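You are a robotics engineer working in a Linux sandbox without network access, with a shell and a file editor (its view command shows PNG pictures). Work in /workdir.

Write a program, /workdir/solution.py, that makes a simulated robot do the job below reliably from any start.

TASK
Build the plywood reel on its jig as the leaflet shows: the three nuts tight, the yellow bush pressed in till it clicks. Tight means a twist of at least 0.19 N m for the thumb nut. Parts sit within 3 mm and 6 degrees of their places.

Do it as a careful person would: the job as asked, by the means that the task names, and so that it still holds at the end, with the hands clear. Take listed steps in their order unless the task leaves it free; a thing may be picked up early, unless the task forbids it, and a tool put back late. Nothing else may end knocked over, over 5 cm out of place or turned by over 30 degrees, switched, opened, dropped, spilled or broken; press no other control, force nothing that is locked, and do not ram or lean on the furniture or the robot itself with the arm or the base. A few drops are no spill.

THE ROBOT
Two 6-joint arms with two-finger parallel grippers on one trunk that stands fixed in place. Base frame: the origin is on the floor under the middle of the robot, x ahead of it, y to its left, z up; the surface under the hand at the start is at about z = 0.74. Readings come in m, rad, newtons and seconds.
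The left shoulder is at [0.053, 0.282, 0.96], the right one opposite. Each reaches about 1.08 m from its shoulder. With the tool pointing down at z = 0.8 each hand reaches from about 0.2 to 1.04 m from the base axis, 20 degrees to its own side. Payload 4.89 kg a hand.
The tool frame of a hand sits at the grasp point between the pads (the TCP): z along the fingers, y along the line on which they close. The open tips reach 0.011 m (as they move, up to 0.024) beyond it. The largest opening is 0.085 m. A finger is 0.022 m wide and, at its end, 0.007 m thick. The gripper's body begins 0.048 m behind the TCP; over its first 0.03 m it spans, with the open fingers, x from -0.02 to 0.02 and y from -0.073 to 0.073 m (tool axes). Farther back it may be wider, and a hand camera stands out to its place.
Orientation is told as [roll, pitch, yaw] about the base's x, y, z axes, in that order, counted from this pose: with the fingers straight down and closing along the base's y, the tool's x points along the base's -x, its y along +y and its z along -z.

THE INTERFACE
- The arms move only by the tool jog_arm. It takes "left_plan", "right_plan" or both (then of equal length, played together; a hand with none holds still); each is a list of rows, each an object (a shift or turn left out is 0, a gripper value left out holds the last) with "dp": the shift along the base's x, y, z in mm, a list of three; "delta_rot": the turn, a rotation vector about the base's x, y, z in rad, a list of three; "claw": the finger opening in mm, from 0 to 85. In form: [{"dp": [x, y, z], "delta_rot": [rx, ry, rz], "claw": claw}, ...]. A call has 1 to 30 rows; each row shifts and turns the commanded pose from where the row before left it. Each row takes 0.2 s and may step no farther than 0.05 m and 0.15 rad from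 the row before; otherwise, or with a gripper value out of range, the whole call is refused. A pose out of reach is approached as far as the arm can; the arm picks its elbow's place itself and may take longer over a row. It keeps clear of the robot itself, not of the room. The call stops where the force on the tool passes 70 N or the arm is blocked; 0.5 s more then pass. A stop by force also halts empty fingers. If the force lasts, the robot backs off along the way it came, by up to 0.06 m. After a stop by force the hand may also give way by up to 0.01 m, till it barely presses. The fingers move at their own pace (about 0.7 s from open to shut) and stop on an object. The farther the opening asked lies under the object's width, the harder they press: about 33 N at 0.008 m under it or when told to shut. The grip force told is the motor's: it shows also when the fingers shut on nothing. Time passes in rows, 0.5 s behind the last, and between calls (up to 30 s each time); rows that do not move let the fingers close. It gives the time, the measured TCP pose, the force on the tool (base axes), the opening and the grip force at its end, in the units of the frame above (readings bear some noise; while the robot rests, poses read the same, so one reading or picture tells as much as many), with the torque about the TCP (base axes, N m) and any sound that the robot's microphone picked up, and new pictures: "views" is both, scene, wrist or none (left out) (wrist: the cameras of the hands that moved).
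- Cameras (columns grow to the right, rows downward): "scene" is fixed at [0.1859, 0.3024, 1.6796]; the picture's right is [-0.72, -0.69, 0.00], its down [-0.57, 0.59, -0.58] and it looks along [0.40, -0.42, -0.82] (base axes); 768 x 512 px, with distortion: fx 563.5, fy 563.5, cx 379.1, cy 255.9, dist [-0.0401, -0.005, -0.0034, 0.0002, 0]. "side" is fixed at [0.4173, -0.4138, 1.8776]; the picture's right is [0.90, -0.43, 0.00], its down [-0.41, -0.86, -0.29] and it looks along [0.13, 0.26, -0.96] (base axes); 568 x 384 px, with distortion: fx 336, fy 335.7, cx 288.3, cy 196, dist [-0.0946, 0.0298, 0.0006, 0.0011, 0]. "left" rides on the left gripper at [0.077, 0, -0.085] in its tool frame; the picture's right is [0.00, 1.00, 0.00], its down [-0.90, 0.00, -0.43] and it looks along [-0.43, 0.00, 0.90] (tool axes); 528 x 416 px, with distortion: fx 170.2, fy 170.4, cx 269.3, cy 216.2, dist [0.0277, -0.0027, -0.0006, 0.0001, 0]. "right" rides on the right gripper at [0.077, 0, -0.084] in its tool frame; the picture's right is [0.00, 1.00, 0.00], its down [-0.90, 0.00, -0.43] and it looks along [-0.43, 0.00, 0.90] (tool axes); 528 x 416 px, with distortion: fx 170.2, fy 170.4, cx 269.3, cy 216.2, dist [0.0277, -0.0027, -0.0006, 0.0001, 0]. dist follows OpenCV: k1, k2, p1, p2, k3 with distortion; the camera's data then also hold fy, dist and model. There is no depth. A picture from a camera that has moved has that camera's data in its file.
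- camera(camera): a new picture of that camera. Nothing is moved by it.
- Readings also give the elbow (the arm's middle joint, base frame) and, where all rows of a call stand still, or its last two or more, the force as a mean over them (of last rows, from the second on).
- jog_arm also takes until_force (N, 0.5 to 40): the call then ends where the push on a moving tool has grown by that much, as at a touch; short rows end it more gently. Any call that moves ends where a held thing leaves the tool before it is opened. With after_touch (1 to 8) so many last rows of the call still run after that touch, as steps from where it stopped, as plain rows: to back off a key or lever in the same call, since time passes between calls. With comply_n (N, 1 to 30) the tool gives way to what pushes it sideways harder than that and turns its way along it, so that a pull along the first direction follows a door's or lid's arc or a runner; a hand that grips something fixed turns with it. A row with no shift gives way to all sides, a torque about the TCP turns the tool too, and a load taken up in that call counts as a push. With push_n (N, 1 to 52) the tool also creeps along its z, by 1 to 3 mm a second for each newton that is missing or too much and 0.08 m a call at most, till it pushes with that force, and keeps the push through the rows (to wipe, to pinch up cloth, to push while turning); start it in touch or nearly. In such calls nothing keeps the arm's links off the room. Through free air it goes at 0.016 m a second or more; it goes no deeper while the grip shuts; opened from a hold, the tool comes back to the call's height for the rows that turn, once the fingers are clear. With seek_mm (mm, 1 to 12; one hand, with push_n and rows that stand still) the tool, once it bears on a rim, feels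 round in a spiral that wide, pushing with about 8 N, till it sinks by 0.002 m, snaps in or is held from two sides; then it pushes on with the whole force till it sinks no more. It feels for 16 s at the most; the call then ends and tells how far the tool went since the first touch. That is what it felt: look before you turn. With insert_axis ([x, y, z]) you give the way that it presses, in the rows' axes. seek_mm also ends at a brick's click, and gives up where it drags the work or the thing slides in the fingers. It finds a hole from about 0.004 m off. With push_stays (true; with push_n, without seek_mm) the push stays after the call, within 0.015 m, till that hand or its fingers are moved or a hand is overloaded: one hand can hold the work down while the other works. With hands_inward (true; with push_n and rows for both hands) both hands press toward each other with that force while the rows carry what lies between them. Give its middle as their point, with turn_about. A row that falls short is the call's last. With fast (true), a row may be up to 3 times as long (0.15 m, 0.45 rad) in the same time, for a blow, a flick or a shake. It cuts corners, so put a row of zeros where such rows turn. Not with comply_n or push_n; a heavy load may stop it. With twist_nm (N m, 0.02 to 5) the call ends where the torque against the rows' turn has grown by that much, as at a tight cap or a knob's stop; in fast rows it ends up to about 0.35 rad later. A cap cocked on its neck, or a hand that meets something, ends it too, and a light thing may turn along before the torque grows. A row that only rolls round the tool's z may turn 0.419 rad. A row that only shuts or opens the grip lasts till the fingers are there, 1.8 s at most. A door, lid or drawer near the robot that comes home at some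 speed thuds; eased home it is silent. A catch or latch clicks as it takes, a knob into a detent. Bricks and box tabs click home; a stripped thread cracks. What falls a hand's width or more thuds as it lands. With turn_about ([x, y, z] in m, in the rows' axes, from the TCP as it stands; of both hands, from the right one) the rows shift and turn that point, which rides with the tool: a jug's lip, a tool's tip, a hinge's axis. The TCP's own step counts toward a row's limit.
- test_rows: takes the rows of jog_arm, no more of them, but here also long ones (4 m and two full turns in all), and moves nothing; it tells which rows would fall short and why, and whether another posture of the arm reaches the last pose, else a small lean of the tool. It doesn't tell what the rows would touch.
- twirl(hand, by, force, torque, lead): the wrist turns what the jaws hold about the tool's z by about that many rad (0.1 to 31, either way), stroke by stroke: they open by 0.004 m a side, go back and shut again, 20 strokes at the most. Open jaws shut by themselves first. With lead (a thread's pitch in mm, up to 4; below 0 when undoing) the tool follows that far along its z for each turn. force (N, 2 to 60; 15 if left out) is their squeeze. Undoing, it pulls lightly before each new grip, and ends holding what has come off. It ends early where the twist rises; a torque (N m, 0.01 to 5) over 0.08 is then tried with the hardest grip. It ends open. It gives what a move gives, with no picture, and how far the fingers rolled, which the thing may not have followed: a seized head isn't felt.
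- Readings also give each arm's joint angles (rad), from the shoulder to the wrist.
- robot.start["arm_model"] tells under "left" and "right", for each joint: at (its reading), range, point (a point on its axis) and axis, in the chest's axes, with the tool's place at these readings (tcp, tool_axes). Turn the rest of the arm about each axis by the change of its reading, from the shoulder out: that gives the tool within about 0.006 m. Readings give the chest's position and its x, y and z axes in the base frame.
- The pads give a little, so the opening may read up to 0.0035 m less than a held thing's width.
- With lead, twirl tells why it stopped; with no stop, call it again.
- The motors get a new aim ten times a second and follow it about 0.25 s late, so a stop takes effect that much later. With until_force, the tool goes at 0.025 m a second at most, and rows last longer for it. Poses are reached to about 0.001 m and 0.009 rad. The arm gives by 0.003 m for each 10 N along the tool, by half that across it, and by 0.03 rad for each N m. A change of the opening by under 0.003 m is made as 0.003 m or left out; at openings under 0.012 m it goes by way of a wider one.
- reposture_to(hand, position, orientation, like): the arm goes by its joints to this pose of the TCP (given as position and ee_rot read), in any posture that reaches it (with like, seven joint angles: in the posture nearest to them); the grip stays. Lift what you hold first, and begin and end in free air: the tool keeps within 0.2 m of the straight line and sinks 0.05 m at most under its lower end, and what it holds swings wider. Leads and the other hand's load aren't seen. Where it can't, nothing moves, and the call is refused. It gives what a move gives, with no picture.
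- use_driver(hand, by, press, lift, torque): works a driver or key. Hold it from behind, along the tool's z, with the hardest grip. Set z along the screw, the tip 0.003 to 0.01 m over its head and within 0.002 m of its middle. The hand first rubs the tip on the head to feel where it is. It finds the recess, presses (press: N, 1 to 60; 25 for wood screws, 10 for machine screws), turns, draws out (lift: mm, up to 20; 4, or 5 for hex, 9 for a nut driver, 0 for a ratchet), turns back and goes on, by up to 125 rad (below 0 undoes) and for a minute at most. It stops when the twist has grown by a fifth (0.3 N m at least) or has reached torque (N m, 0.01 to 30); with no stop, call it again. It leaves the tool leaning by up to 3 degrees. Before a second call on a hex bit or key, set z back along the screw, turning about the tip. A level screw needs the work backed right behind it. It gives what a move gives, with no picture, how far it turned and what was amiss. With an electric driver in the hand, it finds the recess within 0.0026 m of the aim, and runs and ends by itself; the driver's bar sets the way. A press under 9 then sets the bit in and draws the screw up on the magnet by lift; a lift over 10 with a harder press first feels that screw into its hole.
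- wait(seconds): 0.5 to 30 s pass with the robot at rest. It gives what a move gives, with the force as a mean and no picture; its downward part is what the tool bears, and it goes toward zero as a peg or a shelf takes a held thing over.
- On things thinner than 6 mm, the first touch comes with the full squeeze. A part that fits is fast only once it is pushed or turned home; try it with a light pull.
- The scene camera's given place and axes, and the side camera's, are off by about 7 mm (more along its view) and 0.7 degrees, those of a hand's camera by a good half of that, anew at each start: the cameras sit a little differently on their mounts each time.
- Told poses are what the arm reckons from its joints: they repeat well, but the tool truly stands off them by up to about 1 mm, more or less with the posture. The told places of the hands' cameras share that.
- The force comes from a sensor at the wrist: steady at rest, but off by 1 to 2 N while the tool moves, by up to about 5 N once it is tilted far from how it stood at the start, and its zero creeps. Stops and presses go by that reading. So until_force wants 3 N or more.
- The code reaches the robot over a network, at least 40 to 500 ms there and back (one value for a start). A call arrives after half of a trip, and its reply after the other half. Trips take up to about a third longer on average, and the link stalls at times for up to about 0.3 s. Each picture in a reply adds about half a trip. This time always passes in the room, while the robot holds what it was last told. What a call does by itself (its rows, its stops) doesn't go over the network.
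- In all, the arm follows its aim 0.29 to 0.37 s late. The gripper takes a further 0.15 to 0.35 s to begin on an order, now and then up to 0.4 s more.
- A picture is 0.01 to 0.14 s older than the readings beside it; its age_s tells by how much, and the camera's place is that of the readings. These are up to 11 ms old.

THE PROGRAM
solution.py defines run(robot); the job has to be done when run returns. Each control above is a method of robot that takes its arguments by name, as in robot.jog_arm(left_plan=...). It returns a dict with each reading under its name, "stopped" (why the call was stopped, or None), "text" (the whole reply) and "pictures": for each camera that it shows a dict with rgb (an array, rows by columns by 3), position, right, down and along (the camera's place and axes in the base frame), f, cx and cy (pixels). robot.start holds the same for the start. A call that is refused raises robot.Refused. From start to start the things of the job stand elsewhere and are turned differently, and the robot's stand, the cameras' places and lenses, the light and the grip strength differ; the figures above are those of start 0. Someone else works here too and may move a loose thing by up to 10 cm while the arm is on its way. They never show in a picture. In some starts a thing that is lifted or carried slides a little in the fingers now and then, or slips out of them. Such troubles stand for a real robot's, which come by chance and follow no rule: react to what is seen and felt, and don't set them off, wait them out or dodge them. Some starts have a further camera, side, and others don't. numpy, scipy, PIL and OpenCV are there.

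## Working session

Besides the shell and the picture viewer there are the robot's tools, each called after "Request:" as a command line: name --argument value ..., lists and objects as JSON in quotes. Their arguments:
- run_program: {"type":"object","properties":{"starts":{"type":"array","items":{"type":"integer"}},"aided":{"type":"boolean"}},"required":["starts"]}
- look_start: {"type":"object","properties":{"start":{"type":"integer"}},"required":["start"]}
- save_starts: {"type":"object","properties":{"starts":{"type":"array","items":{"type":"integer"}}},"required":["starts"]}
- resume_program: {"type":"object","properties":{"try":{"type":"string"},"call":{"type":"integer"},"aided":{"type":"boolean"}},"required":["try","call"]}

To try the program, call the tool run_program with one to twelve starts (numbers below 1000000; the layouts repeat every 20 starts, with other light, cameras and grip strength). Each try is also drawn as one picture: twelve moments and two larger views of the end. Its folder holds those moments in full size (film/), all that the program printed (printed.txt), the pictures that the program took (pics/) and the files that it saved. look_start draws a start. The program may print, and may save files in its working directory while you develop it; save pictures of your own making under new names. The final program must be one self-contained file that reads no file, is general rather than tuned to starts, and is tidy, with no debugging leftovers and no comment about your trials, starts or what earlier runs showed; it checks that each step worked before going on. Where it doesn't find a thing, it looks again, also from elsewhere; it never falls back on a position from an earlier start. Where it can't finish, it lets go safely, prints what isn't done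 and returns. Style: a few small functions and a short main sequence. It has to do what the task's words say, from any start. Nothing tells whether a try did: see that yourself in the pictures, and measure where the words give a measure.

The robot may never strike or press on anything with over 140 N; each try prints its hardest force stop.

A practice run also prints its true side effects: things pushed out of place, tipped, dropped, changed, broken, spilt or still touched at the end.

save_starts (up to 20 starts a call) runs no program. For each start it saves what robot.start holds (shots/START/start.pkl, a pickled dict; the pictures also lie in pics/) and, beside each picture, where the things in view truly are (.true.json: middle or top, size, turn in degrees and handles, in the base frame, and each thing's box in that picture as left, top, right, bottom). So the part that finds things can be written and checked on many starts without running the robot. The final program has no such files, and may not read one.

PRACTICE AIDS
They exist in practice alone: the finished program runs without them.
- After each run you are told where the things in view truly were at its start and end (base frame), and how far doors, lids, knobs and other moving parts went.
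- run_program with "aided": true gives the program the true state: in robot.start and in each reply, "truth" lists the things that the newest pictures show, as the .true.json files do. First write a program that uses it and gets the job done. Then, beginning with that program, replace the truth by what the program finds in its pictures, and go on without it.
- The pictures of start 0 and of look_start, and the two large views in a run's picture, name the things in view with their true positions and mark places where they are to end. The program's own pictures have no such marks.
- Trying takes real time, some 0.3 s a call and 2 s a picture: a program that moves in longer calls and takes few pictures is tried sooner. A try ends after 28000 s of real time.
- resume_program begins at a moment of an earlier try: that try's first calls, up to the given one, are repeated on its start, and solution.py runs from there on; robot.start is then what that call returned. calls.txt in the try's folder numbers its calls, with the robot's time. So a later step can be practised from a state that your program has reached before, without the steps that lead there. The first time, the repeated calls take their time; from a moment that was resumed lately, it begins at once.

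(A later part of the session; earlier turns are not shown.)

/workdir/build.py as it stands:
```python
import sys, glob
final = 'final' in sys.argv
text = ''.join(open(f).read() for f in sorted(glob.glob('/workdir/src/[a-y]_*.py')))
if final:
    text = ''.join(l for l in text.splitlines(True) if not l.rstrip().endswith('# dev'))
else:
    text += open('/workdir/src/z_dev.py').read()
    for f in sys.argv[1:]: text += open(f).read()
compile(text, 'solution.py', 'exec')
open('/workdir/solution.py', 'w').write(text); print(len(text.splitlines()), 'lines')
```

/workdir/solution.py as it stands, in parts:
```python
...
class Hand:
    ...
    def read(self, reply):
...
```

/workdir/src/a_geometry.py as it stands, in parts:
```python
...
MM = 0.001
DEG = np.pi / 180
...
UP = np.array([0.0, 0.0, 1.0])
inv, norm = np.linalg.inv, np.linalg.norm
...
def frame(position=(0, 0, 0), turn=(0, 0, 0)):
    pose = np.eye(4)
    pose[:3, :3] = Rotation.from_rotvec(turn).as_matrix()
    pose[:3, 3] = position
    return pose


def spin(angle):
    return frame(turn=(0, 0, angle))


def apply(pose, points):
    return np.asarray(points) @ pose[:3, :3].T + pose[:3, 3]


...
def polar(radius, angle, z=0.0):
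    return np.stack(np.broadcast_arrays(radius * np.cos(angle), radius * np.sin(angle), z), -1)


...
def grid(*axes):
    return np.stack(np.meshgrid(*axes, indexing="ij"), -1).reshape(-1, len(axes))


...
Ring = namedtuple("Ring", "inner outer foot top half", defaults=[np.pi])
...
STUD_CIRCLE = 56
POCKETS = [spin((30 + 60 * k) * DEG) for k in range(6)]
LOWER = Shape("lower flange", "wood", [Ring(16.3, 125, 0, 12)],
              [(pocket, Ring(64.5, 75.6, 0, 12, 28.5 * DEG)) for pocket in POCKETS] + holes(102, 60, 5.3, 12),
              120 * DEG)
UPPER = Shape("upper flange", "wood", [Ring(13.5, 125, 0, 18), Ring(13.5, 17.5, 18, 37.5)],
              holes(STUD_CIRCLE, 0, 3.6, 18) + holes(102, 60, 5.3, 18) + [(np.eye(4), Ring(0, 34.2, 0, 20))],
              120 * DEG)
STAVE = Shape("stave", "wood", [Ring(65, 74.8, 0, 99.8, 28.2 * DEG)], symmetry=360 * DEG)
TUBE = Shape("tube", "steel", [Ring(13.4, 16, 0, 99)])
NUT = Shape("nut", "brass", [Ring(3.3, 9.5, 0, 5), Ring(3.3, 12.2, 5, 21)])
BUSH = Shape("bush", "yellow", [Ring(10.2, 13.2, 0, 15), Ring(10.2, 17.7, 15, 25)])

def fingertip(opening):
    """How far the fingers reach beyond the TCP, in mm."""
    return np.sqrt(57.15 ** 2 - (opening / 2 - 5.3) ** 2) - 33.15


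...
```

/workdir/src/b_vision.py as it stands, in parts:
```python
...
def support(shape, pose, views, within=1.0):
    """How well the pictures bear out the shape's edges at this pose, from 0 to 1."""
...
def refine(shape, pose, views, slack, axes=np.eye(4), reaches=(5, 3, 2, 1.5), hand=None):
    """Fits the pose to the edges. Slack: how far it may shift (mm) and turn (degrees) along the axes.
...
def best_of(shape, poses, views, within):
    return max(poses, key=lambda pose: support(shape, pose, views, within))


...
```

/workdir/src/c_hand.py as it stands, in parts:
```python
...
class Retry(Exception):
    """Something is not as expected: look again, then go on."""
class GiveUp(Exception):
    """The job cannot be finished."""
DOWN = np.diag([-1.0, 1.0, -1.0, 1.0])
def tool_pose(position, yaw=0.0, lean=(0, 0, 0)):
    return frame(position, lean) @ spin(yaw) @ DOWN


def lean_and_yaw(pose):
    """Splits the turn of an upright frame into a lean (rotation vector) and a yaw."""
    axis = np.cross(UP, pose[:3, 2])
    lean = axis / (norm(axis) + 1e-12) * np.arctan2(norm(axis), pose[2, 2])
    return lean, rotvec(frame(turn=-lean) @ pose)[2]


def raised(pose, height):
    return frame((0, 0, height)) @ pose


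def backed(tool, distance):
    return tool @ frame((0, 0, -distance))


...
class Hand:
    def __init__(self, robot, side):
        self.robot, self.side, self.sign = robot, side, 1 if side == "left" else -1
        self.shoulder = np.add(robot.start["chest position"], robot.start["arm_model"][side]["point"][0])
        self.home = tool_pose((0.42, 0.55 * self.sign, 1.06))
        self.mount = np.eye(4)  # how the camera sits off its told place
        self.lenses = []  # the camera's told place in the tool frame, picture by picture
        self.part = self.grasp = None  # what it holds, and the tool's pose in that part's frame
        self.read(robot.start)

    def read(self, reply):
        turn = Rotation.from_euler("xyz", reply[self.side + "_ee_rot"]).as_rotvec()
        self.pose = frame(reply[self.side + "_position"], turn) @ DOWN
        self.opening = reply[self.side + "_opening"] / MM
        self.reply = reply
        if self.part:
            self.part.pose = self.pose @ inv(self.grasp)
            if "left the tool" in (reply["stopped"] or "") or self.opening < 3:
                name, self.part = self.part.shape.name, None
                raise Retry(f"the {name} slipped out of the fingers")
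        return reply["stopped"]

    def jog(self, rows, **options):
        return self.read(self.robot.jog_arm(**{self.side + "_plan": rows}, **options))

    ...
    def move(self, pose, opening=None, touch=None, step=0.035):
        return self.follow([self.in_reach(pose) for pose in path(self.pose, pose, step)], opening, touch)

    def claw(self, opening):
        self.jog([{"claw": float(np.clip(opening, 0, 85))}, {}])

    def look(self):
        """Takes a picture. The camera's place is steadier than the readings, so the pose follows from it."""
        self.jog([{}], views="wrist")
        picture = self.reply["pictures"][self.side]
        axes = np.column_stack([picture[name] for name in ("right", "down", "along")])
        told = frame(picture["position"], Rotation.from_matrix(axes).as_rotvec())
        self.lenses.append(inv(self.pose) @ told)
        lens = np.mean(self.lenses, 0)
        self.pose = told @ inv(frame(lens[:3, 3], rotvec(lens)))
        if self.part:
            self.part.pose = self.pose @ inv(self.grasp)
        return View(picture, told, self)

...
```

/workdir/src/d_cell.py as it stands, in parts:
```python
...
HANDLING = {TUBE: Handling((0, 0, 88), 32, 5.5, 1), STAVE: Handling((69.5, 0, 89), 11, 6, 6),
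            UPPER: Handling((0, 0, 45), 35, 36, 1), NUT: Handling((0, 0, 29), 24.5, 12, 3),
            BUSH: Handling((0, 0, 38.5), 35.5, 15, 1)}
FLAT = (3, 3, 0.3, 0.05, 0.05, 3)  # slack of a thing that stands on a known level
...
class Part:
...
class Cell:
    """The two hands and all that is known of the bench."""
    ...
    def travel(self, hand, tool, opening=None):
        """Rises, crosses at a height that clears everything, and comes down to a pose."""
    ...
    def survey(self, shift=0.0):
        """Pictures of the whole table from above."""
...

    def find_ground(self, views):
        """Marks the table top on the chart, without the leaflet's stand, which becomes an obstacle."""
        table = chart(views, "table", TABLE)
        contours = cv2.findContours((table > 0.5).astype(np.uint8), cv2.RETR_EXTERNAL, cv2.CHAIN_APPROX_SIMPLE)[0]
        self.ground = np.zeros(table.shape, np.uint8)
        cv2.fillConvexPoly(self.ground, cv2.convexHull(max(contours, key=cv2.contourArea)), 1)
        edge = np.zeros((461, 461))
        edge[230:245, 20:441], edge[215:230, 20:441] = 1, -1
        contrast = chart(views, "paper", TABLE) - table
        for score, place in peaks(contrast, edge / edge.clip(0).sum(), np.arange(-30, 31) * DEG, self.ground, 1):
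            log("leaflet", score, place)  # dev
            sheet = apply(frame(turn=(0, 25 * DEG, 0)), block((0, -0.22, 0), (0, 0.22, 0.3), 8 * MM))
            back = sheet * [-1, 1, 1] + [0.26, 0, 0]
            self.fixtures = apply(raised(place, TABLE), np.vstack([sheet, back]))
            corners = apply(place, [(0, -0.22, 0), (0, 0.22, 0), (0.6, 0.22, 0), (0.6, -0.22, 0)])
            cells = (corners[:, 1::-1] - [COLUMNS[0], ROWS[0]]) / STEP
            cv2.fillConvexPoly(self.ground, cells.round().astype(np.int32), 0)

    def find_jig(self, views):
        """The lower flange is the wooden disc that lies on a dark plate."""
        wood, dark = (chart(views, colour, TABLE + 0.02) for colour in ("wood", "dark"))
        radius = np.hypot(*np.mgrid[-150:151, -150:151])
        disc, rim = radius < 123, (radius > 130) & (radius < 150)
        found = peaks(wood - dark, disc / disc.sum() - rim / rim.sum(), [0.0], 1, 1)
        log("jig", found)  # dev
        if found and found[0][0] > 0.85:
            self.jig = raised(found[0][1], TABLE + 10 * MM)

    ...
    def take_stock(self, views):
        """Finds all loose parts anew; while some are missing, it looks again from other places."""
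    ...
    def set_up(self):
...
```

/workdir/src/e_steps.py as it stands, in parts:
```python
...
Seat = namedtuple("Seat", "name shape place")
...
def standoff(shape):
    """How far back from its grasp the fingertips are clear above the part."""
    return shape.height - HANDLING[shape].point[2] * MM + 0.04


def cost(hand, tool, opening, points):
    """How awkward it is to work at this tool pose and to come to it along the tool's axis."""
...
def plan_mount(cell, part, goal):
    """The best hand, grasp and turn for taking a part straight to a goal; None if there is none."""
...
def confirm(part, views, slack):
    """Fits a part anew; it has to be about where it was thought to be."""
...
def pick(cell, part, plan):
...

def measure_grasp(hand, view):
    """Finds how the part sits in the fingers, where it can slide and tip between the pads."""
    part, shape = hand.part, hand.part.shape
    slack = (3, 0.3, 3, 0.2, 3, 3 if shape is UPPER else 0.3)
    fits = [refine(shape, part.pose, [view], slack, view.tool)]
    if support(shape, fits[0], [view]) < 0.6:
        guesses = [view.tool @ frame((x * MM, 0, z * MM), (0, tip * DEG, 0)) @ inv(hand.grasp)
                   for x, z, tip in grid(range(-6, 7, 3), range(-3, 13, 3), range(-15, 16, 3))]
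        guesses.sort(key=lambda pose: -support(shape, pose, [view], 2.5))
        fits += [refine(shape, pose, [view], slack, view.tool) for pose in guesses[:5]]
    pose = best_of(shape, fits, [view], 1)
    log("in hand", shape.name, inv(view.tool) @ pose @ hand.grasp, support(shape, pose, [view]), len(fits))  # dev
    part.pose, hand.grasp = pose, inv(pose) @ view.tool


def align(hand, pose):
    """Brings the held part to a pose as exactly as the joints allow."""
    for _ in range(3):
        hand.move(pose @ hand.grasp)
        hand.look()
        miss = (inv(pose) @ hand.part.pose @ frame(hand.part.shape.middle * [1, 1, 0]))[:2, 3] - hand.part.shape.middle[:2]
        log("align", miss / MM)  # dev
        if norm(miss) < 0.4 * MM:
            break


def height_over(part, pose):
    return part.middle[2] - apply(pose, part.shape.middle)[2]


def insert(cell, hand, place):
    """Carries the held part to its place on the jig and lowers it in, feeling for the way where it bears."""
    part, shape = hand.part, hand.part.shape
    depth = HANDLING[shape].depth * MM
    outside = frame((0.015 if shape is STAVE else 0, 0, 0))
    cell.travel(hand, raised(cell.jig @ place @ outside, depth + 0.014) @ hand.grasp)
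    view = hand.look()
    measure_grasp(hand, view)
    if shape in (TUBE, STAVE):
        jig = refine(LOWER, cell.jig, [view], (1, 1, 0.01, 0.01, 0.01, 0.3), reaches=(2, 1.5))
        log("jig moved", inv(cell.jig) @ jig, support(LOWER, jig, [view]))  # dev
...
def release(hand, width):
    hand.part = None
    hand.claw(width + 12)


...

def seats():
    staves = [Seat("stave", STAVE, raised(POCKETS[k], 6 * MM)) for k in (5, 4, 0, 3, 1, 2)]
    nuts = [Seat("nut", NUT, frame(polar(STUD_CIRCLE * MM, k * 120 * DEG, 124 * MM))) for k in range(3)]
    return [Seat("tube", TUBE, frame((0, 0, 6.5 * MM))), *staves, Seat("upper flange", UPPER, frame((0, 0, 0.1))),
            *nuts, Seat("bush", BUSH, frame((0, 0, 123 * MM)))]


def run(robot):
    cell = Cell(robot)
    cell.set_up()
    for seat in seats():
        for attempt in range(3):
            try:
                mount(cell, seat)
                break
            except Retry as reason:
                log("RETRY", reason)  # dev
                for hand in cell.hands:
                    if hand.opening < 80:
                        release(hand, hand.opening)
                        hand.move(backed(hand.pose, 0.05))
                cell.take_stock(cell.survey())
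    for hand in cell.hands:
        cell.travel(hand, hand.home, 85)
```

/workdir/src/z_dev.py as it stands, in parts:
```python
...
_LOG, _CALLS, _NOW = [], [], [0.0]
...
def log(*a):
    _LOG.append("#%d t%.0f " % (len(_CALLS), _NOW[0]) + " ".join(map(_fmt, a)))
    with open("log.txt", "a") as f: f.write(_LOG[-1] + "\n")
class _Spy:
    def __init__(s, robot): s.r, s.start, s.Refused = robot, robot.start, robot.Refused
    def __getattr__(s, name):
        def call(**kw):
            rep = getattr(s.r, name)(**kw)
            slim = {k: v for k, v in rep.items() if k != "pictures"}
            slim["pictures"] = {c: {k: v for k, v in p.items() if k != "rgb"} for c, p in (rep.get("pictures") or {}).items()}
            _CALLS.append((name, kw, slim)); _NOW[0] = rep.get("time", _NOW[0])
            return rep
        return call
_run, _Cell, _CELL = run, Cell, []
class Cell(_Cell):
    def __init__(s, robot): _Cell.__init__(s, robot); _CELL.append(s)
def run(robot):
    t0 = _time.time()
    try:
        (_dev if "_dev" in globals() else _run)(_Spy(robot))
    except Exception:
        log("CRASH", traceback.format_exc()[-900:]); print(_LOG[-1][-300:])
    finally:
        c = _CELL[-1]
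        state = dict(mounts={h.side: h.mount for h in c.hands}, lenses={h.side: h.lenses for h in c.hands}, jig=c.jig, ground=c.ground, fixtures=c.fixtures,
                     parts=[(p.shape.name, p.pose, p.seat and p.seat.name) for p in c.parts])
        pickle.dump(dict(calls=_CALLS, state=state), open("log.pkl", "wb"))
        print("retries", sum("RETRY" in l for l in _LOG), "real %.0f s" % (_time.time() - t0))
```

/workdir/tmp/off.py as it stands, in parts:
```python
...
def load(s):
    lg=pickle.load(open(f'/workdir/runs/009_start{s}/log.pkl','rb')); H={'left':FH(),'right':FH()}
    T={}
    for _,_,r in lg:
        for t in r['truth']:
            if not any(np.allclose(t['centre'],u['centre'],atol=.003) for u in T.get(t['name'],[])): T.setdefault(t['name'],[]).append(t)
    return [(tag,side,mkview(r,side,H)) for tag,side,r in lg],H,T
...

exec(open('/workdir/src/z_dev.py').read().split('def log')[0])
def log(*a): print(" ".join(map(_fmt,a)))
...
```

```bash
cd /workdir
python3 - <<'EOF'
import re
p='/workdir/src/a_geometry.py'; s=open(p).read()
s=s.replace('[Ring(10.2, 13.2, 0, 15), Ring(10.2, 17.7, 15, 25)]','[Ring(10.2, 13.0, 0, 14), Ring(10.2, 17.8, 14, 25)]'); open(p,'w').write(s)
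p='/workdir/src/d_cell.py'; s=open(p).read()
s=s.replace('found[0][0] > 0.85','found[0][0] > 0.6').replace('35.5, 15, 1)','35.5, 14, 1)'); open(p,'w').write(s)
p='/workdir/src/z_dev.py'; s=open(p).read()
s=s.replace('''    with open("log.txt", "a") as f: f.write(_LOG[-1] + "\\n")
''','''    with open("log.txt", "a") as f: f.write(_LOG[-1] + "\\n")
    if _CELL: _SNAP[len(_CALLS)] = _state(_CELL[-1])
_SNAP = {}
def _state(c):
    return dict(mounts={h.side: h.mount for h in c.hands}, lenses={h.side: [np.mean(h.lenses, 0)] if h.lenses else [] for h in c.hands}, jig=c.jig, ground=c.ground, fixtures=c.fixtures,
                parts=[(p.shape.name, p.pose, p.seat and p.seat.name) for p in c.parts], held={h.side: (c.parts.index(h.part), h.grasp) for h in c.hands if h.part})
def restore(robot, name, call=None):
    d = pickle.load(open("/workdir/runs/" + name + "/log.pkl", "rb"))
    st = d["state"] if call is None or "snaps" not in d else d["snaps"][max(k for k in d["snaps"] if k <= call)]
    robot.start = {**pickle.load(open("/workdir/shots/0/start.pkl", "rb")), **d.get("start", {}), **robot.start}
    c = Cell(robot); c.jig, c.ground, c.fixtures = st["jig"], st["ground"], st["fixtures"]
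    sh = {s.name: s for s in HANDLING}; se = {s.name: s for s in SEATS}
    for n, pose, seat in st["parts"]:
        p = Part(sh[n], pose); p.seat = se.get(seat, seat); c.parts.append(p)
    for h in c.hands:
        h.mount, h.lenses = st["mounts"][h.side], list(st["lenses"][h.side])
        if h.side in st.get("held", {}): h.part, h.grasp = c.parts[st["held"][h.side][0]], st["held"][h.side][1]
    return c
''')
s=s[:s.index("        c = _CELL[-1]\n")]+'''        pickle.dump(dict(calls=_CALLS, state=_state(_CELL[-1]), snaps=_SNAP, start={k: v for k, v in robot.start.items() if k in ("arm_model", "chest position", "truth")}), open("log.pkl", "wb"))
        print("retries", sum("RETRY" in l for l in _LOG), "real %.0f s" % (_time.time() - t0))
'''
open(p,'w').write(s)
EOF
grep -n "twirl" -B8 -A8 runs/008_start0/solution.py | sed -n 1,60p; cat runs/008_start0/printed.txt | tail -30 | cut -c1-400
```

```text
51-        n=np.array([0.562,-0.368])
52-        R.go([*n,0.98],claw=40); shot(R,[*n,0.81]); n=truth('thumb nut',n)['centre'][:2]
53-        R.go([*n,0.81]); R.go([*n,0.769]); R.jog([{'claw':0}]); shot(R,[*n,0.93])
54-        s=j+0.056*np.array([np.cos(4*np.pi/3),np.sin(4*np.pi/3)])
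55-        shot(R,[*s,0.925]); assert R.rep['right_opening']>0.02
56-        touch(R,30,5); print(truth('thumb nut',s))
57-        seek(R,8,3); print(truth('thumb nut',s))
58-        for k in range(5):
59:            rep=robot.twirl(hand='right',by=31,force=15,torque=0.3,lead=1.0); R.read(rep); print(R.p,rep['right_ee_rot'],rep['time'],rep['right_moment'],rep['stopped']); say(R)
60-            R.rep=robot.camera(camera='right'); log.append(('right',R.rep)); print(truth('thumb nut',s))
61-            if rep['stopped']: break
62-        R.jog([{'claw':40}])
63-        shot(R,[*s,0.96])
64-    finally:
65-        pickle.dump(log,open('log.pkl','wb'))
{'name': 'upper reel flange', 'centre': [0.675, -0.15, 0.869], 'size': [0.248, 0.248, 0.038], 'yaw': 150.0, 'tilt': 0, 'foot_top_z': [0.85, 0.888]}
right jog {} 8 {'push_n': 25} got [ 0.6749 -0.1504  0.8938] [0.002, -0.002, -0.538] None t 281.3 F [-4.3, -1.7, 17.9] 0.036 32.7
[]
right jog {'claw': 50} 1 {} got [ 0.6749 -0.1505  0.8939] [0.0, 0.0, -0.538] None t 283.7 F [0.4, -0.6, 1.1] 0.0505 0.1
right aim [ 0.6745 -0.1502  0.98  ] [ 0.     0.    -0.541] got [ 0.6744 -0.1498  0.9699] [0.001, 0.0, -0.543] None t 285.4 F [0.3, 0.1, 0.5] 0.0505 0.1
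{'name': 'upper reel flange', 'centre': [0.675, -0.15, 0.869], 'size': [0.248, 0.248, 0.038], 'yaw': 150.0, 'tilt': 0, 'foot_top_z': [0.85, 0.888]}
right aim [ 0.562 -0.368  0.98 ] [0 0 0] got [ 0.5618 -0.3688  0.9798] [0.002, 0.003, -0.002] None t 287.6 F [0.1, -0.2, 1.2] 0.0403 0.1
right aim [ 0.562 -0.368  0.81 ] [0 0 0] got [ 0.5616 -0.3677  0.8093] [0.0, -0.002, -0.002] None t 289.5 F [0.5, 1.2, 0.4] 0.0403 0.1
right aim [ 0.562 -0.368  0.81 ] [0 0 0] got [ 0.5615 -0.3678  0.8103] [0.0, -0.002, -0.002] None t 290.5 F [1.1, 0.6, 0.6] 0.0403 0.0
right aim [ 0.562 -0.368  0.769] [0 0 0] got [ 0.5624 -0.3685  0.7689] [-0.007, 0.005, 0.007] None t 291.6 F [0.8, 0.6, 1.6] 0.0403 0.2
right jog {'claw': 0} 1 {} got [ 0.5624 -0.3686  0.7687] [-0.007, 0.005, 0.007] None t 293.2 F [1.0, 0.2, 1.4] 0.0248 32.6
right aim [ 0.562 -0.368  0.93 ] [0 0 0] got [ 0.5616 -0.3678  0.9304] [0.003, 0.002, -0.002] None t 295.1 F [0.5, 0.4, -0.4] 0.0248 33.1
right aim [ 0.6465 -0.1987  0.925 ] [0 0 0] got [ 0.6469 -0.1985  0.9243] [0.003, 0.002, -0.002] None t 297.1 F [0.4, -0.1, 0.4] 0.0248 32.4
right jog {'dp': [0, 0, -2]} 15 {'until_force': 5} got [ 0.6477 -0.1985  0.9026] [0.003, 0.002, -0.002] stopped in row 13 (right hand): the force on the tool changed by as much as was asked; the commanded pose now lies on the row's line, as far along as the tool got t 300.4 F [0.8, -0.5, 1.2] 0.0248 32.7
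["stopped in row 13 (right hand): the force on the tool changed by as much as was asked; the commanded pose now lies on the row's line, as far along as the tool got"]
{'name': 'thumb nut', 'centre': [0.647, -0.198, 0.884], 'size': [0.025, 0.025, 0.021], 'yaw': 156.0, 'tilt': 0, 'foot_top_z': [0.874, 0.895]}
right jog {} 2 {'push_n': 8, 'seek_mm': 3} got [ 0.6486 -0.1982  0.9022] [-0.003, 0.0, 0.005] stopped in row 2 (right hand): it sank and bears again, or is held from two sides; the commanded pose is now the measured one t 306.3 F [-0.5, -0.2, 1.4] 0.0248 32.6
['the right tool went since the first touch: [0.0011, 0.0004, -0.0002]', 'stopped in row 2 (right hand): it sank and bears again, or is held from two sides; the commanded pose is now the measured one']
{'name': 'thumb nut', 'centre': [0.648, -0.198, 0.884], 'size': [0.025, 0.025, 0.021], 'yaw': 157.0, 'tilt': 0, 'foot_top_z': [0.874, 0.895]}
[ 0.6479 -0.1982  0.8996] [-0.002, -0.005, -2.431] 374.4 [0.02, 0.12, 0.0] None
['fingers rolled: 18.151', 'strokes: 7']
{'name': 'thumb nut', 'centre': [0.648, -0.198, 0.882], 'size': [0.025, 0.025, 0.021], 'yaw': -163.0, 'tilt': 0, 'foot_top_z': [0.871, 0.892]}
[ 0.6482 -0.1983  0.897 ] [-0.016, -0.005, -2.421] 439.2 [0.06, 0.04, 0.0] None
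['fingers rolled: 15.708', 'strokes: 6']
{'name': 'thumb nut', 'centre': [0.648, -0.198, 0.879], 'size': [0.025, 0.025, 0.021], 'yaw': 16.0, 'tilt': 0, 'foot_top_z': [0.869, 0.89]}
[ 0.6476 -0.1982  0.8964] [0.005, 0.019, -0.262] 476.3 [-0.05, 0.03, 0.0] the twist at the wrist rose to the torque asked for
['fingers rolled: 4.049', 'strokes: 4', 'stopped: the twist at the wrist rose to the torque asked for']
{'name': 'thumb nut', 'centre': [0.648, -0.198, 0.878], 'size': [0.025, 0.025, 0.021], 'yaw': 110.0, 'tilt': 0, 'foot_top_z': [0.868, 0.889]}
right jog {'claw': 40} 1 {} got [ 0.6476 -0.1982  0.8963] [0.005, 0.019, -0.262] None t 478.0 F [0.2, 0.3, 0.9] 0.0403 0.1
right aim [ 0.6465 -0.1987  0.96  ] [0 0 0] got [ 0.6466 -0.1985  0.9602] [0.002, 0.0, 0.002] None t 479.4 F [0.6, -0.2, 0.2] 0.0403 0.0
```

```bash
cd /workdir && python3 - <<'EOF'
p='/workdir/src/e_steps.py'; s=open(p).read()
s=s.replace('''def seats():
    staves = [Seat("stave", STAVE, raised(POCKETS[k], 6 * MM)) for k in (5, 4, 0, 3, 1, 2)]
    nuts = [Seat("nut", NUT, frame(polar(STUD_CIRCLE * MM, k * 120 * DEG, 124 * MM))) for k in range(3)]
    return [Seat("tube", TUBE, frame((0, 0, 6.5 * MM))), *staves, Seat("upper flange", UPPER, frame((0, 0, 0.1))),
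            *nuts, Seat("bush", BUSH, frame((0, 0, 123 * MM)))]
''','''SEATS = [Seat("tube", TUBE, frame((0, 0, 6.5 * MM))),
         *[Seat(f"stave {n}", STAVE, raised(POCKETS[k], 6 * MM)) for n, k in enumerate((5, 4, 0, 3, 1, 2), 1)],
         Seat("upper flange", UPPER, frame((0, 0, 0.1))),
         *[Seat(f"nut {k + 1}", NUT, frame(polar(STUD_CIRCLE * MM, k * 120 * DEG, 124 * MM))) for k in range(3)],
         Seat("bush", BUSH, frame((0, 0, 123.5 * MM)))]
''').replace("for seat in seats():","for seat in SEATS:")
open(p,'w').write(s)
EOF
cat > tmp/t_bush.py <<'EOF'
def _dev(robot):
    cell = restore(robot, "010_start45")
    hand = cell.hands[0]
    part = Part(BUSH, np.eye(4)); cell.parts.append(part)
    hand.part, hand.grasp = part, tool_pose((0, 0, 0.0385))
    hand.read(hand.reply)
    goal = cell.jig @ SEATS[-1].place @ spin(lean_and_yaw(hand.pose @ DOWN)[1])
    def T(): return [(t["centre"], t["tilt"], t["foot_top_z"]) for t in hand.reply.get("truth", []) if "bush" in t["name"]]
    cell.travel(hand, raised(goal, 0.028) @ hand.grasp)
    view = hand.look()
    pose = refine(BUSH, part.pose, [view], (.5, 0.3, .5, 0.2, .3, 0.01), view.tool)
    log("in hand", inv(view.tool) @ pose @ hand.grasp, support(BUSH, pose, [view]), T())
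    part.pose, hand.grasp = pose, inv(pose) @ view.tool
    up = [p for p in cell.parts if p.shape is UPPER][0]
    pose = refine(UPPER, up.pose, [view], (1, 1, .3, .2, .2, .3), reaches=(2, 1.5)); log("upper", inv(cell.jig) @ pose, support(UPPER, pose, [view]))
    align(hand, raised(goal, 0.018))
    stopped = hand.move(raised(hand.pose, -height_over(part, goal) + 8 * MM), touch=6)
    hand.look(); log("lowered", stopped, inv(goal) @ part.pose, T())
    hand.jog([{}, {}], push_n=10, seek_mm=2)
    log("sought", hand.reply["text"][-420:]); hand.look(); log(inv(goal) @ part.pose, T())
    release(hand, 35.5)
    hand.move(raised(hand.pose, 0.03))
    view = hand.look()
    pose = refine(BUSH, raised(goal, 0.012), [view], (1, 1, 3, 2, 2, 0.01)); log("free", inv(goal) @ pose, support(BUSH, pose, [view]), T())
    hand.claw(18)
    tool = goal @ tool_pose((0, 0, 0.025 + fingertip(18) * MM))
    hand.move(raised(tool, 0.018))
    hand.move(tool, touch=8); log("touch", inv(tool) @ hand.pose)
    for k in range(2):
        hand.jog([{}] * 15, push_n=50)
        log("pressed", inv(tool) @ hand.pose, hand.reply["text"][-500:], hand.reply["left_wrist_force"], [k for k in hand.reply if k[:4] not in ("left", "righ")])
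    hand.move(raised(hand.pose, 0.03), 50)
    view = hand.look()
    pose = refine(BUSH, goal, [view], (1, 1, 3, 2, 2, 0.01)); log("end", inv(goal) @ pose, support(BUSH, pose, [view]), T())
EOF
python3 build.py tmp/t_bush.py
```

```text
965 lines
```

Request:
resume_program --try "runs/010_start45" --call 333 --aided true

```text
start 45: the program crashed; ended at 600 s after 2 calls; force stops 0; side effects: dm bush is still touched; picture: runs/011_start45/film.png
truly, at the start (base frame, m): barrel stave middle [0.673, 0.295, 0.796], turned 0.0 degrees; barrel stave middle [0.673, 0.195, 0.796], turned 0.0 degrees; barrel stave middle [0.735, 0.295, 0.796], turned 0.0 degrees; barrel stave middle [0.735, 0.195, 0.796], turned 0.0 degrees; barrel stave middle [0.797, 0.295, 0.796], turned 0.0 degrees; barrel stave middle [0.797, 0.195, 0.796], turned 0.0 degrees; arbor tube middle [0.554, -0.06, 0.79], turned 21.0 degrees; upper reel flange middle [0.744, -0.324, 0.759], turned 4.0 degrees; thumb nut middle [0.565, -0.262, 0.75], turned -56.0 degrees; thumb nut middle [0.561, -0.175, 0.75], turned 139.0 degrees; thumb nut middle [0.562, -0.468, 0.75], turned 77.0 degrees; arbor bush middle [0.722, 0.418, 0.752], turned 11.0 degrees; lower reel flange middle [0.725, -0.05, 0.818], turned -90.0 degrees
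truly, at the end (base frame, m): barrel stave middle [0.726, 0.016, 0.806], turned 90.0 degrees; barrel stave middle [0.726, -0.116, 0.806], turned -90.0 degrees; barrel stave middle [0.668, -0.083, 0.806], turned -150.0 degrees; barrel stave middle [0.783, -0.083, 0.806], turned -30.0 degrees; barrel stave middle [0.669, -0.017, 0.806], turned 150.0 degrees; barrel stave middle [0.783, -0.018, 0.806], turned 30.0 degrees; arbor tube middle [0.726, -0.051, 0.806], turned 27.0 degrees; upper reel flange middle [0.726, -0.051, 0.869], turned 30.0 degrees; thumb nut middle [0.698, -0.003, 0.884], turned -56.0 degrees; thumb nut middle [0.781, -0.05, 0.884], turned 141.0 degrees; thumb nut middle [0.698, -0.098, 0.884], turned 78.0 degrees; arbor bush middle [0.726, -0.05, 0.915], turned 12.0 degrees; lower reel flange middle [0.726, -0.05, 0.818], turned -90.0 degrees; leaflet middle [1.072, -0.059, 0.873], turned -99.0 degrees
Traceback (most recent call last):
  File "solution.py", line 926, in run
    (_dev if "_dev" in globals() else _run)(_Spy(robot))
    ~~~~~~~~~~~~~~~~~~~~~~~~~~~~~~~~~~~~~~~^^^^^^^^^^^^^
  File "solution.py", line 943, in _dev
    log("in hand", inv(view.tool) @ pose @ hand.grasp, support(BUSH, pose, [view]), T())
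    ~~~^^^^^^^^^^^^^^^^^^^^^^^^^^^^^^^^^^^^^^^^^^^^^^^^^^^^^^^^^^^^^^^^^^^^^^^^^^^^^^^^^
  File "solution.py", line 893, in log
    if _CELL: _SNAP[len(_CALLS)] = _state(_CELL[-1])
                                   ~~~~~~^^^^^^^^^^^
  File "solution.py", line 897, in _state
    parts=[(p.shape.name, p.pose, p.seat and p.seat.name) for p in c.parts], held={h.side: (c.parts.index(h.part), h.grasp) for h in c.hands if h.part})
                                             ^^^^^^^^^^^
AttributeError: 'str' object has no attribute 'name'

During handling of the above exception, another exception occurred:

Traceback (most recent call last):
  File "solution.py", line 928, in run
    log("CRASH", traceback.format_exc()[-900:]); print(_LOG[-1][-300:])
    ~~~^^^^^^^^^^^^^^^^^^^^^^^^^^^^^^^^^^^^^^^^
  File "solution.py", line 893, in log
    if _CELL: _SNAP[len(_CALLS)] = _state(_CELL[-1])
                                   ~~~~~~^^^^^^^^^^^
  File "solution.py", line 897, in _state
    parts=[(p.shape.name, p.pose, p.seat and p.seat.name) for p in c.parts], held={h.side: (c.parts.index(h.part), h.grasp) for h in c.hands if h.part})
                                             ^^^^^^^^^^^
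AttributeError: 'str' object has no attribute 'name'

During handling of the above exception, another exception occurred:

Traceback (most recent call last):
  File "solution.py", line 930, in run
    pickle.dump(dict(calls=_CALLS, state=_state(_CELL[-1]), snaps=_SNAP, start={k: v for k, v in robot.start.items() if k in ("arm_model", "chest position", "truth")}), open("log.pkl", "wb"))
                                         ~~~~~~^^^^^^^^^^^
  File "solution.py", line 897, in _state
    parts=[(p.shape.name, p.pose, p.seat and p.seat.name) for p in c.parts], held={h.side: (c.parts.index(h.part), h.grasp) for h in c.hands if h.part})
                                             ^^^^^^^^^^^
AttributeError: 'str' object has no attribute 'name'
```

```bash
cd /workdir && sed -i 's/p.seat = se.get(seat, seat)/p.seat = seat and se.get(seat, Seat(seat, None, None))/' src/z_dev.py && python3 build.py tmp/t_bush.py
```

```text
965 lines
```

Request:
resume_program --try "runs/010_start45" --call 333 --aided true

```text
start 45: the program ran to its end; ended at 644 s after 20 calls; force stops 0; side effects: none; picture: runs/012_start45/film.png
truly, at the start (base frame, m): barrel stave middle [0.673, 0.295, 0.796], turned 0.0 degrees; barrel stave middle [0.673, 0.195, 0.796], turned 0.0 degrees; barrel stave middle [0.735, 0.295, 0.796], turned 0.0 degrees; barrel stave middle [0.735, 0.195, 0.796], turned 0.0 degrees; barrel stave middle [0.797, 0.295, 0.796], turned 0.0 degrees; barrel stave middle [0.797, 0.195, 0.796], turned 0.0 degrees; arbor tube middle [0.554, -0.06, 0.79], turned 21.0 degrees; upper reel flange middle [0.744, -0.324, 0.759], turned 4.0 degrees; thumb nut middle [0.565, -0.262, 0.75], turned -56.0 degrees; thumb nut middle [0.561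, -0.175, 0.75], turned 139.0 degrees; thumb nut middle [0.562, -0.468, 0.75], turned 77.0 degrees; arbor bush middle [0.722, 0.418, 0.752], turned 11.0 degrees; lower reel flange middle [0.725, -0.05, 0.818], turned -90.0 degrees
truly, at the end (base frame, m): barrel stave middle [0.726, -0.117, 0.806], turned -90.0 degrees; barrel stave middle [0.668, -0.084, 0.806], turned -150.0 degrees; barrel stave middle [0.669, -0.017, 0.806], turned 150.0 degrees; upper reel flange middle [0.726, -0.051, 0.869], turned 30.0 degrees; thumb nut middle [0.698, -0.003, 0.884], turned -56.0 degrees; thumb nut middle [0.781, -0.051, 0.884], turned 141.0 degrees; thumb nut middle [0.698, -0.098, 0.884], turned 78.0 degrees; arbor bush middle [0.726, -0.051, 0.887], turned 11.0 degrees; lower reel flange middle [0.726, -0.05, 0.818], turned -90.0 degrees; leaflet middle [1.072, -0.059, 0.873], turned -99.0 degrees
retries 0 real 159 s
```

```bash
cd /workdir; cat runs/012_start45/log.txt | cut -c1-300
```

```text
#2 t600 in hand <0.2 -0.1 0.1|0.0 -0.1 0.0> 0.79 (((0.73 -0.05 0.92) 0 (0.90 0.93)))
#2 t600 upper <0.4 0.5 100.2|0.1 -0.5 0.2> 0.64
#4 t602 align [0.0 -1.2]
#6 t604 align [-0.1 0.2]
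#8 t607 lowered False <0.1 0.1 7.9|-0.3 -0.0 -0.2> (((0.73 -0.05 0.89) 1 (0.88 0.91)))
#9 t624 sought  [0.03, -0.04, 0.01]
right_opening: 0.0851
right_finger_force: 0.0
right_joint angles: [-0.7, -0.302, 0.0, 2.035, 1.731, 1.576, -0.703]
right_elbow: [-0.0319, -0.3331, 1.366]
left joints allow a turn about the tool's z of: [3.491, -2.443]
the left tool went since the first touch: [-0.0002, -0.0005, 0.0]
chest position: [0.0, 0.0001, 0.9601]
chest axes: [[1.0, 0.0, 0.0001], [0.0, 1.0, -0.0001], [-0.0001, 0.0001, 1.0]]
#10 t625 <-0.0 -0.2 1.5|-0.1 -0.4 -0.6> (((0.73 -0.05 0.89) 0 (0.88 0.90)))
#13 t630 free <0.4 0.0 10.0|-0.1 0.2 -0.0> 0.31 (((0.73 -0.05 0.89) 0 (0.88 0.90)))
#16 t634 touch <-0.0 -0.1 -1.9|-0.3 0.1 -0.0>
#17 t638 pressed <-0.2 0.1 -0.7|0.1 -0.6 0.1> 09]
right_ee_rot: [-0.004, 0.003, 0.003]
right_wrist_force: [-0.3, -0.2, 0.3]
right_mean force: [-0.24, -0.05, 0.19]
right_moment: [0.03, -0.03, -0.01]
right_opening: 0.0851
right_finger_force: 0.1
right_joint angles: [-0.7, -0.302, 0.0, 2.035, 1.731, 1.576, -0.703]
right_elbow: [-0.0319, -0.3331, 1.366]
left joints allow a turn about the tool's z of: [3.491, -2.443]
chest position: [-0.001, 0.0003, 0.9599]
chest axes: [[1.0, 0.0, 0.0014], [0.0, 1.0, -0.0002], [-0.0014, 0.0002, 1.0]]
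heard: snap (-5.60 5.20 52.10) (stopped text time chest position chest axes heard truth pictures)
#18 t642 pressed <-0.4 0.1 -0.7|0.1 -0.6 0.1> , -0.55, 1.0609]
right_ee_rot: [-0.004, 0.003, 0.003]
right_wrist_force: [-0.1, 0.0, 0.2]
right_mean force: [-0.21, -0.05, 0.24]
right_moment: [0.0, -0.01, -0.01]
right_opening: 0.0851
right_finger_force: 0.1
right_joint angles: [-0.7, -0.302, 0.0, 2.035, 1.731, 1.576, -0.703]
right_elbow: [-0.0319, -0.3331, 1.366]
left joints allow a turn about the tool's z of: [3.491, -2.443]
chest position: [-0.0009, 0.0002, 0.9599]
chest axes: [[1.0, 0.0, 0.0013], [0.0, 1.0, -0.0002], [-0.0013, 0.0002, 1.0]] (-5.00 4.30 50.00) (stopped text time chest position chest axes truth pictures)
#20 t644 end <1.1 -0.0 0.1|-0.3 -0.6 0.0> 0.81 (((0.73 -0.05 0.89) 0 (0.87 0.90)))
```

```bash
cd /workdir
python3 - <<'EOF'
import pickle
d=pickle.load(open('runs/012_start45/log.pkl','rb'))
for i,(n,kw,r) in enumerate(d['calls'],1):
    print(i,r['time'],{k:v for k,v in kw.items() if 'plan' not in k},r['left_position'],r['left_opening'],r['left_wrist_force'],repr(r.get('heard')),[(t['centre'],t['foot_top_z']) for t in r.get('truth',[]) if 'bush' in t['name']])
import glob
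for f in sorted(glob.glob('runs/010*/log.pkl')):
    for i,(n,kw,r) in enumerate(pickle.load(open(f,'rb'))['calls'],1):
        if r.get('heard') or 'left the tool' in (r['stopped'] or ''): print(f,i,r.get('heard'),r['stopped'])
EOF
```

```text
1 599.4 {} [0.7253, -0.0504, 0.9413] 0.0355 [0.4, 1.2, 0.4] None [([0.726, -0.051, 0.915], [0.903, 0.928])]
2 600.4 {'views': 'wrist'} [0.7253, -0.0504, 0.9412] 0.0355 [0.7, 1.3, 0.3] None [([0.726, -0.051, 0.915], [0.903, 0.928])]
3 601.5 {} [0.7256, -0.0522, 0.9299] 0.0355 [0.8, 1.3, -0.2] None [([0.726, -0.052, 0.904], [0.891, 0.916])]
4 602.4 {'views': 'wrist'} [0.7256, -0.0522, 0.9301] 0.0355 [0.1, 1.2, 0.3] None [([0.726, -0.052, 0.904], [0.891, 0.917])]
5 603.5 {} [0.725, -0.0508, 0.9299] 0.0355 [0.6, 0.7, 0.0] None [([0.726, -0.051, 0.904], [0.891, 0.916])]
6 604.4 {'views': 'wrist'} [0.725, -0.0508, 0.9299] 0.0355 [0.4, 1.0, -0.1] None [([0.725, -0.051, 0.904], [0.891, 0.916])]
7 605.6 {'until_force': 6} [0.7254, -0.0506, 0.9204] 0.0355 [0.5, 0.8, 0.1] None [([0.726, -0.051, 0.894], [0.881, 0.907])]
8 606.6 {'views': 'wrist'} [0.7253, -0.0506, 0.9204] 0.0355 [0.3, 1.3, 0.0] None [([0.726, -0.051, 0.894], [0.881, 0.907])]
9 624.4 {'push_n': 10, 'seek_mm': 2} [0.725, -0.051, 0.9137] 0.0355 [2.3, 3.7, 7.8] None [([0.726, -0.051, 0.888], [0.875, 0.9])]
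10 625.4 {'views': 'wrist'} [0.7249, -0.0511, 0.9137] 0.0355 [2.1, 3.8, 7.8] None [([0.726, -0.051, 0.888], [0.875, 0.9])]
11 627.8 {} [0.7249, -0.051, 0.9138] 0.0477 [-0.2, 1.2, 0.0] None [([0.726, -0.051, 0.888], [0.875, 0.9])]
12 628.8 {} [0.7232, -0.0522, 0.9396] 0.0477 [-0.4, 1.0, 0.1] None [([0.726, -0.051, 0.888], [0.875, 0.9])]
13 629.8 {'views': 'wrist'} [0.7233, -0.0522, 0.9399] 0.0477 [-0.3, 0.9, -0.1] None [([0.726, -0.051, 0.888], [0.875, 0.9])]
14 631.4 {} [0.7234, -0.0523, 0.9398] 0.0176 [0.2, 1.2, 0.1] None [([0.726, -0.051, 0.888], [0.875, 0.9])]
15 632.4 {} [0.725, -0.0508, 0.9401] 0.0176 [-0.2, 1.2, -0.2] None [([0.726, -0.051, 0.888], [0.875, 0.9])]
16 634.0 {'until_force': 8} [0.725, -0.0511, 0.9243] 0.0176 [0.6, 1.3, 1.4] None [([0.726, -0.051, 0.888], [0.875, 0.9])]
17 637.8 {'push_n': 50} [0.7252, -0.0509, 0.9231] 0.0173 [-5.6, 5.2, 52.1] 'snap' [([0.726, -0.051, 0.887], [0.874, 0.899])]
18 641.5 {'push_n': 50} [0.7254, -0.0509, 0.9231] 0.0173 [-5.0, 4.3, 50.0] None [([0.726, -0.051, 0.887], [0.874, 0.899])]
19 643.2 {} [0.7247, -0.051, 0.9254] 0.0506 [-0.1, 1.3, 0.2] None [([0.726, -0.051, 0.887], [0.874, 0.899])]
20 644.2 {'views': 'wrist'} [0.7247, -0.051, 0.9254] 0.0506 [0.0, 0.9, 0.4] None [([0.726, -0.051, 0.887], [0.874, 0.899])]
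runs/010_start42/log.pkl 145 thud stopped in row 4 (left hand): the held thing left the tool; the commanded pose is now the measured one
```

```bash
cd /workdir && python3 - <<'EOF'
p='/workdir/src/e_steps.py'; s=open(p).read()
s=s[:s.index('def measure_grasp')]+'''def measure_grasp(hand, view):
    """Finds how the part sits in the fingers, where it may have slid between the pads."""
    shape = hand.part.shape
    slack = (0.7, 0.3, 0.7, 0.2, 0.7, 2 if shape is UPPER else 0.3)
    pose = refine(shape, hand.part.pose, [view], slack, view.tool, (2, 1.5))
    quality = support(shape, pose, [view])
    guesses = [view.tool @ frame((x * MM, 0, z * MM)) @ inv(hand.grasp)
               for x, z in grid(range(-10, 11, 2), range(-4, 13, 2))]
    guesses.sort(key=lambda guess: -support(shape, guess, [view], 2))
    slid = best_of(shape, [refine(shape, guess, [view], np.multiply(slack, 2), view.tool, (3, 2, 1.5))
                           for guess in guesses[:4]], [view], 1)
    log("in hand", shape.name, inv(view.tool) @ pose @ hand.grasp, quality, inv(view.tool) @ slid @ hand.grasp, support(shape, slid, [view]))  # dev
    if support(shape, slid, [view]) > quality + 0.1:
        pose = slid
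    hand.part.pose, hand.grasp = pose, inv(pose) @ view.tool


def local_goal(cell, shape, place, view):
    """The seat as this picture shows it, on the flange that holds it."""
    base, pose = (UPPER, raised(cell.jig, 0.1)) if shape in (NUT, BUSH) else (LOWER, cell.jig)
    fit = pose if shape is UPPER else refine(base, pose, [view], (0.7, 0.7, 0.01, 0.01, 0.01, 0.2), reaches=(2, 1.5))
    log("base", inv(pose) @ fit, support(base, fit, [view]))  # dev
    return fit @ inv(pose) @ cell.jig @ place


def align(hand, pose):
    """Brings the held part to a pose as exactly as the joints allow."""
    middle = hand.part.shape.middle * [1, 1, 0]
    for _ in range(4):
        hand.move(pose @ hand.grasp)
        hand.look()
        miss = (apply(hand.part.pose, middle) - apply(pose, middle))[:2]
        log("align", miss / MM)  # dev
        if norm(miss) < 0.5 * MM:
            break


def height_over(part, pose):
    return part.middle[2] - apply(pose, part.shape.middle)[2]


def insert(cell, hand, place):
    """Carries the held part to its place on the jig and lowers it in, feeling for the way where it bears."""
    part, shape = hand.part, hand.part.shape
    depth = HANDLING[shape].depth * MM
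    outside = frame((0.015 if shape is STAVE else 0, 0, 0))
    cell.travel(hand, raised(cell.jig @ place @ outside, depth + 0.014) @ hand.grasp)
    for _ in range(3):
        view = hand.look()
        measure_grasp(hand, view)
        goal = local_goal(cell, shape, place, view)
        hand.move(raised(goal @ outside, depth + 0.008) @ hand.grasp)
        align(hand, raised(goal, depth + 0.004))
        stopped = hand.move(raised(hand.pose, -height_over(part, goal) - 0.5 * MM), touch=6)
        log("lowered", stopped, height_over(part, goal) / MM, hand.reply[hand.side + "_wrist_force"])  # dev
        if height_over(part, goal) > 2 * MM:
            hand.jog([{}, {}], push_n=12, seek_mm=3)
            log("sought", (hand.reply["stopped"] or "")[30:70], height_over(part, goal) / MM, inv(goal) @ part.pose)  # dev
        if height_over(part, goal) < 2 * MM:
            return
        hand.move(raised(hand.pose, depth + 0.008 - height_over(part, goal)))
        outside = np.eye(4)
    raise Retry(f"the {shape.name} does not go into its seat")


def release(hand):
    hand.part = None
    hand.claw(hand.opening + 12)


def mount(cell, seat):
    """Takes a loose part to its seat and sees that it sits there."""
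    shape = seat.shape
    loose = [part for part in cell.parts if part.shape is shape and not part.seat]
    if not loose:
        raise GiveUp(f"a {shape.name} is not found")
    for part in sorted(loose, key=lambda part: norm(part.middle - cell.jig[:3, 3])):
        plan = plan_mount(cell, part, cell.jig @ seat.place)
        if plan:
            break
    else:
        raise GiveUp(f"no {shape.name} can be taken to its place")
    hand, place = plan.hand, inv(cell.jig) @ plan.goal
    pick(cell, part, plan)
    insert(cell, hand, place)
    release(hand)
    hand.move(backed(hand.pose, standoff(shape)))
    part.pose = cell.jig @ place
    confirm(part, [hand.look()], (1, 1, 3, 1, 1, 1 if shape.symmetry else 0.01))
    if height_over(part, cell.jig @ place) > 2.5 * MM:
        raise Retry(f"the {shape.name} is not down in its seat")
    part.seat = seat


def hand_over(cell, place, opening):
    """Brings the better placed hand, pointing down, over a point; returns it and the tool's pose at the point."""
    points = cell.fixtures
    options = [(cost(hand, tool_pose(place), opening, points), hand) for hand in cell.hands]
    total, hand = min(options, key=lambda option: option[0])
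    if total == np.inf:
        raise GiveUp("the reel is out of reach")
    cell.travel(hand, tool_pose(place + 0.035 * UP), opening)
    return hand, tool_pose(place)


def tighten(cell, nut):
    """Screws a nut down till the twist rises, and sees that it is down on the flange."""
    grip = np.multiply(HANDLING[NUT].point, MM)
    hand, tool = hand_over(cell, apply(nut.pose, grip), 38)
    confirm(nut, [hand.look()], (1, 1, 1, 0.3, 0.3, 0.01))
    if hand.move(tool_pose(apply(nut.pose, grip)), touch=8):
        raise Retry("the fingers met something on their way to the nut")
    for _ in range(5):
        stop = hand.twirl()
        log("twirled", stop, hand.pose, hand.reply.get("heard"), [l for l in hand.reply["text"].splitlines() if "rolled" in l or "strokes" in l])  # dev
        if stop:
            break
    hand.claw(38)
    hand.unwind()
    hand.move(raised(hand.pose, 0.03))
    nut.pose = raised(cell.jig @ nut.seat.place, -6 * MM)
    confirm(nut, [hand.look()], (1, 1, 3, 0.3, 0.3, 0.01))
    if "twist" not in (stop or "") or height_over(nut, cell.jig @ nut.seat.place) > -3.5 * MM:
        raise Retry("a nut does not come tight")


def press(cell, bush):
    """Presses the bush home with the fingertips on its head."""
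    hand, tool = hand_over(cell, apply(bush.pose, (0, 0, BUSH.height + fingertip(18) * MM)), 18)
    hand.move(raised(tool, 0.008))
    hand.move(raised(tool, -0.002), touch=8)
    for _ in range(2):
        hand.jog([{}] * 15, push_n=52)
        log("pressed", inv(tool) @ hand.pose, [h.sounds for h in cell.hands])  # dev
        if any("snap" in hand.sounds for hand in cell.hands):
            break
    hand.move(raised(hand.pose, 0.03), 50)
    confirm(bush, [hand.look()], (1, 1, 3, 1, 1, 0.01))


SEATS = [Seat("tube", TUBE, frame((0, 0, 6.5 * MM))),
         *[Seat(f"stave {n}", STAVE, raised(POCKETS[k], 6 * MM)) for n, k in enumerate((5, 4, 0, 3, 1, 2), 1)],
         Seat("upper flange", UPPER, frame((0, 0, 0.1))),
         *[Seat(f"nut {k + 1}", NUT, frame(polar(STUD_CIRCLE * MM, k * 120 * DEG, 124 * MM))) for k in range(3)],
         Seat("bush", BUSH, frame((0, 0, 125.5 * MM)))]


def run(robot):
    cell = Cell(robot)
    cell.set_up()
    for seat in SEATS:
        if seat.shape is BUSH:
            nuts = [part for part in cell.parts if part.shape is NUT]
            for nut in nuts + nuts:
                tighten(cell, nut)
        for attempt in range(3):
            try:
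                mount(cell, seat)
                break
            except Retry as reason:
                log("RETRY", reason)  # dev
                print("RETRY", len(_CALLS), reason)  # dev
                for hand in cell.hands:
                    if hand.opening < 80:
                        release(hand)
                        hand.move(backed(hand.pose, 0.05))
                        if "not where it was" not in str(reason):  # dev
                            cell.circle(hand.pose[:3, 3])  # dev
                            cell.survey()  # dev
                            return  # dev
                cell.take_stock(cell.survey())
    press(cell, [part for part in cell.parts if part.shape is BUSH][0])
    for hand in cell.hands:
        cell.travel(hand, hand.home, 85)
'''
open(p,'w').write(s)
p='/workdir/src/d_cell.py'; s=open(p).read()
s=s.replace('35.5, 14, 1)','35.5, 12, 1)')
s=s.replace('''    def find_ground(''','''    def circle(self, place):
        """Close pictures of one place, from all round."""
        hand = min(self.hands, key=lambda hand: norm(place[:2] - hand.shoulder[:2]))
        views = []
        for yaw in -2.2, -1.1, 0.0, 1.1, 2.2:
            self.travel(hand, tool_pose(place * [1, 1, 0] + polar(-0.06, yaw, 0.95), yaw), 85)
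            views.append(hand.look())
        return views

    def find_ground(''')
open(p,'w').write(s)
p='/workdir/src/c_hand.py'; s=open(p).read()
s=s.replace('''        self.read(robot.start)
''','''        self.sounds = ""
        self.read(robot.start)
''').replace('''        self.reply = reply
''','''        self.reply = reply
        self.sounds += reply.get("heard") or ""
''').replace('''    def look(self):''','''    def twirl(self):
        return self.read(self.robot.twirl(hand=self.side, by=31, force=15, torque=0.3, lead=1.0))

    def unwind(self):
        """Rolls the wrist back to the middle of its range."""
        self.jog([{"delta_rot": [0, 0, -self.reply[self.side + "_joint angles"][6] / 24]}] * 24)

    def look(self):''')
open(p,'w').write(s)
EOF
python3 build.py
```

```text
1014 lines
```

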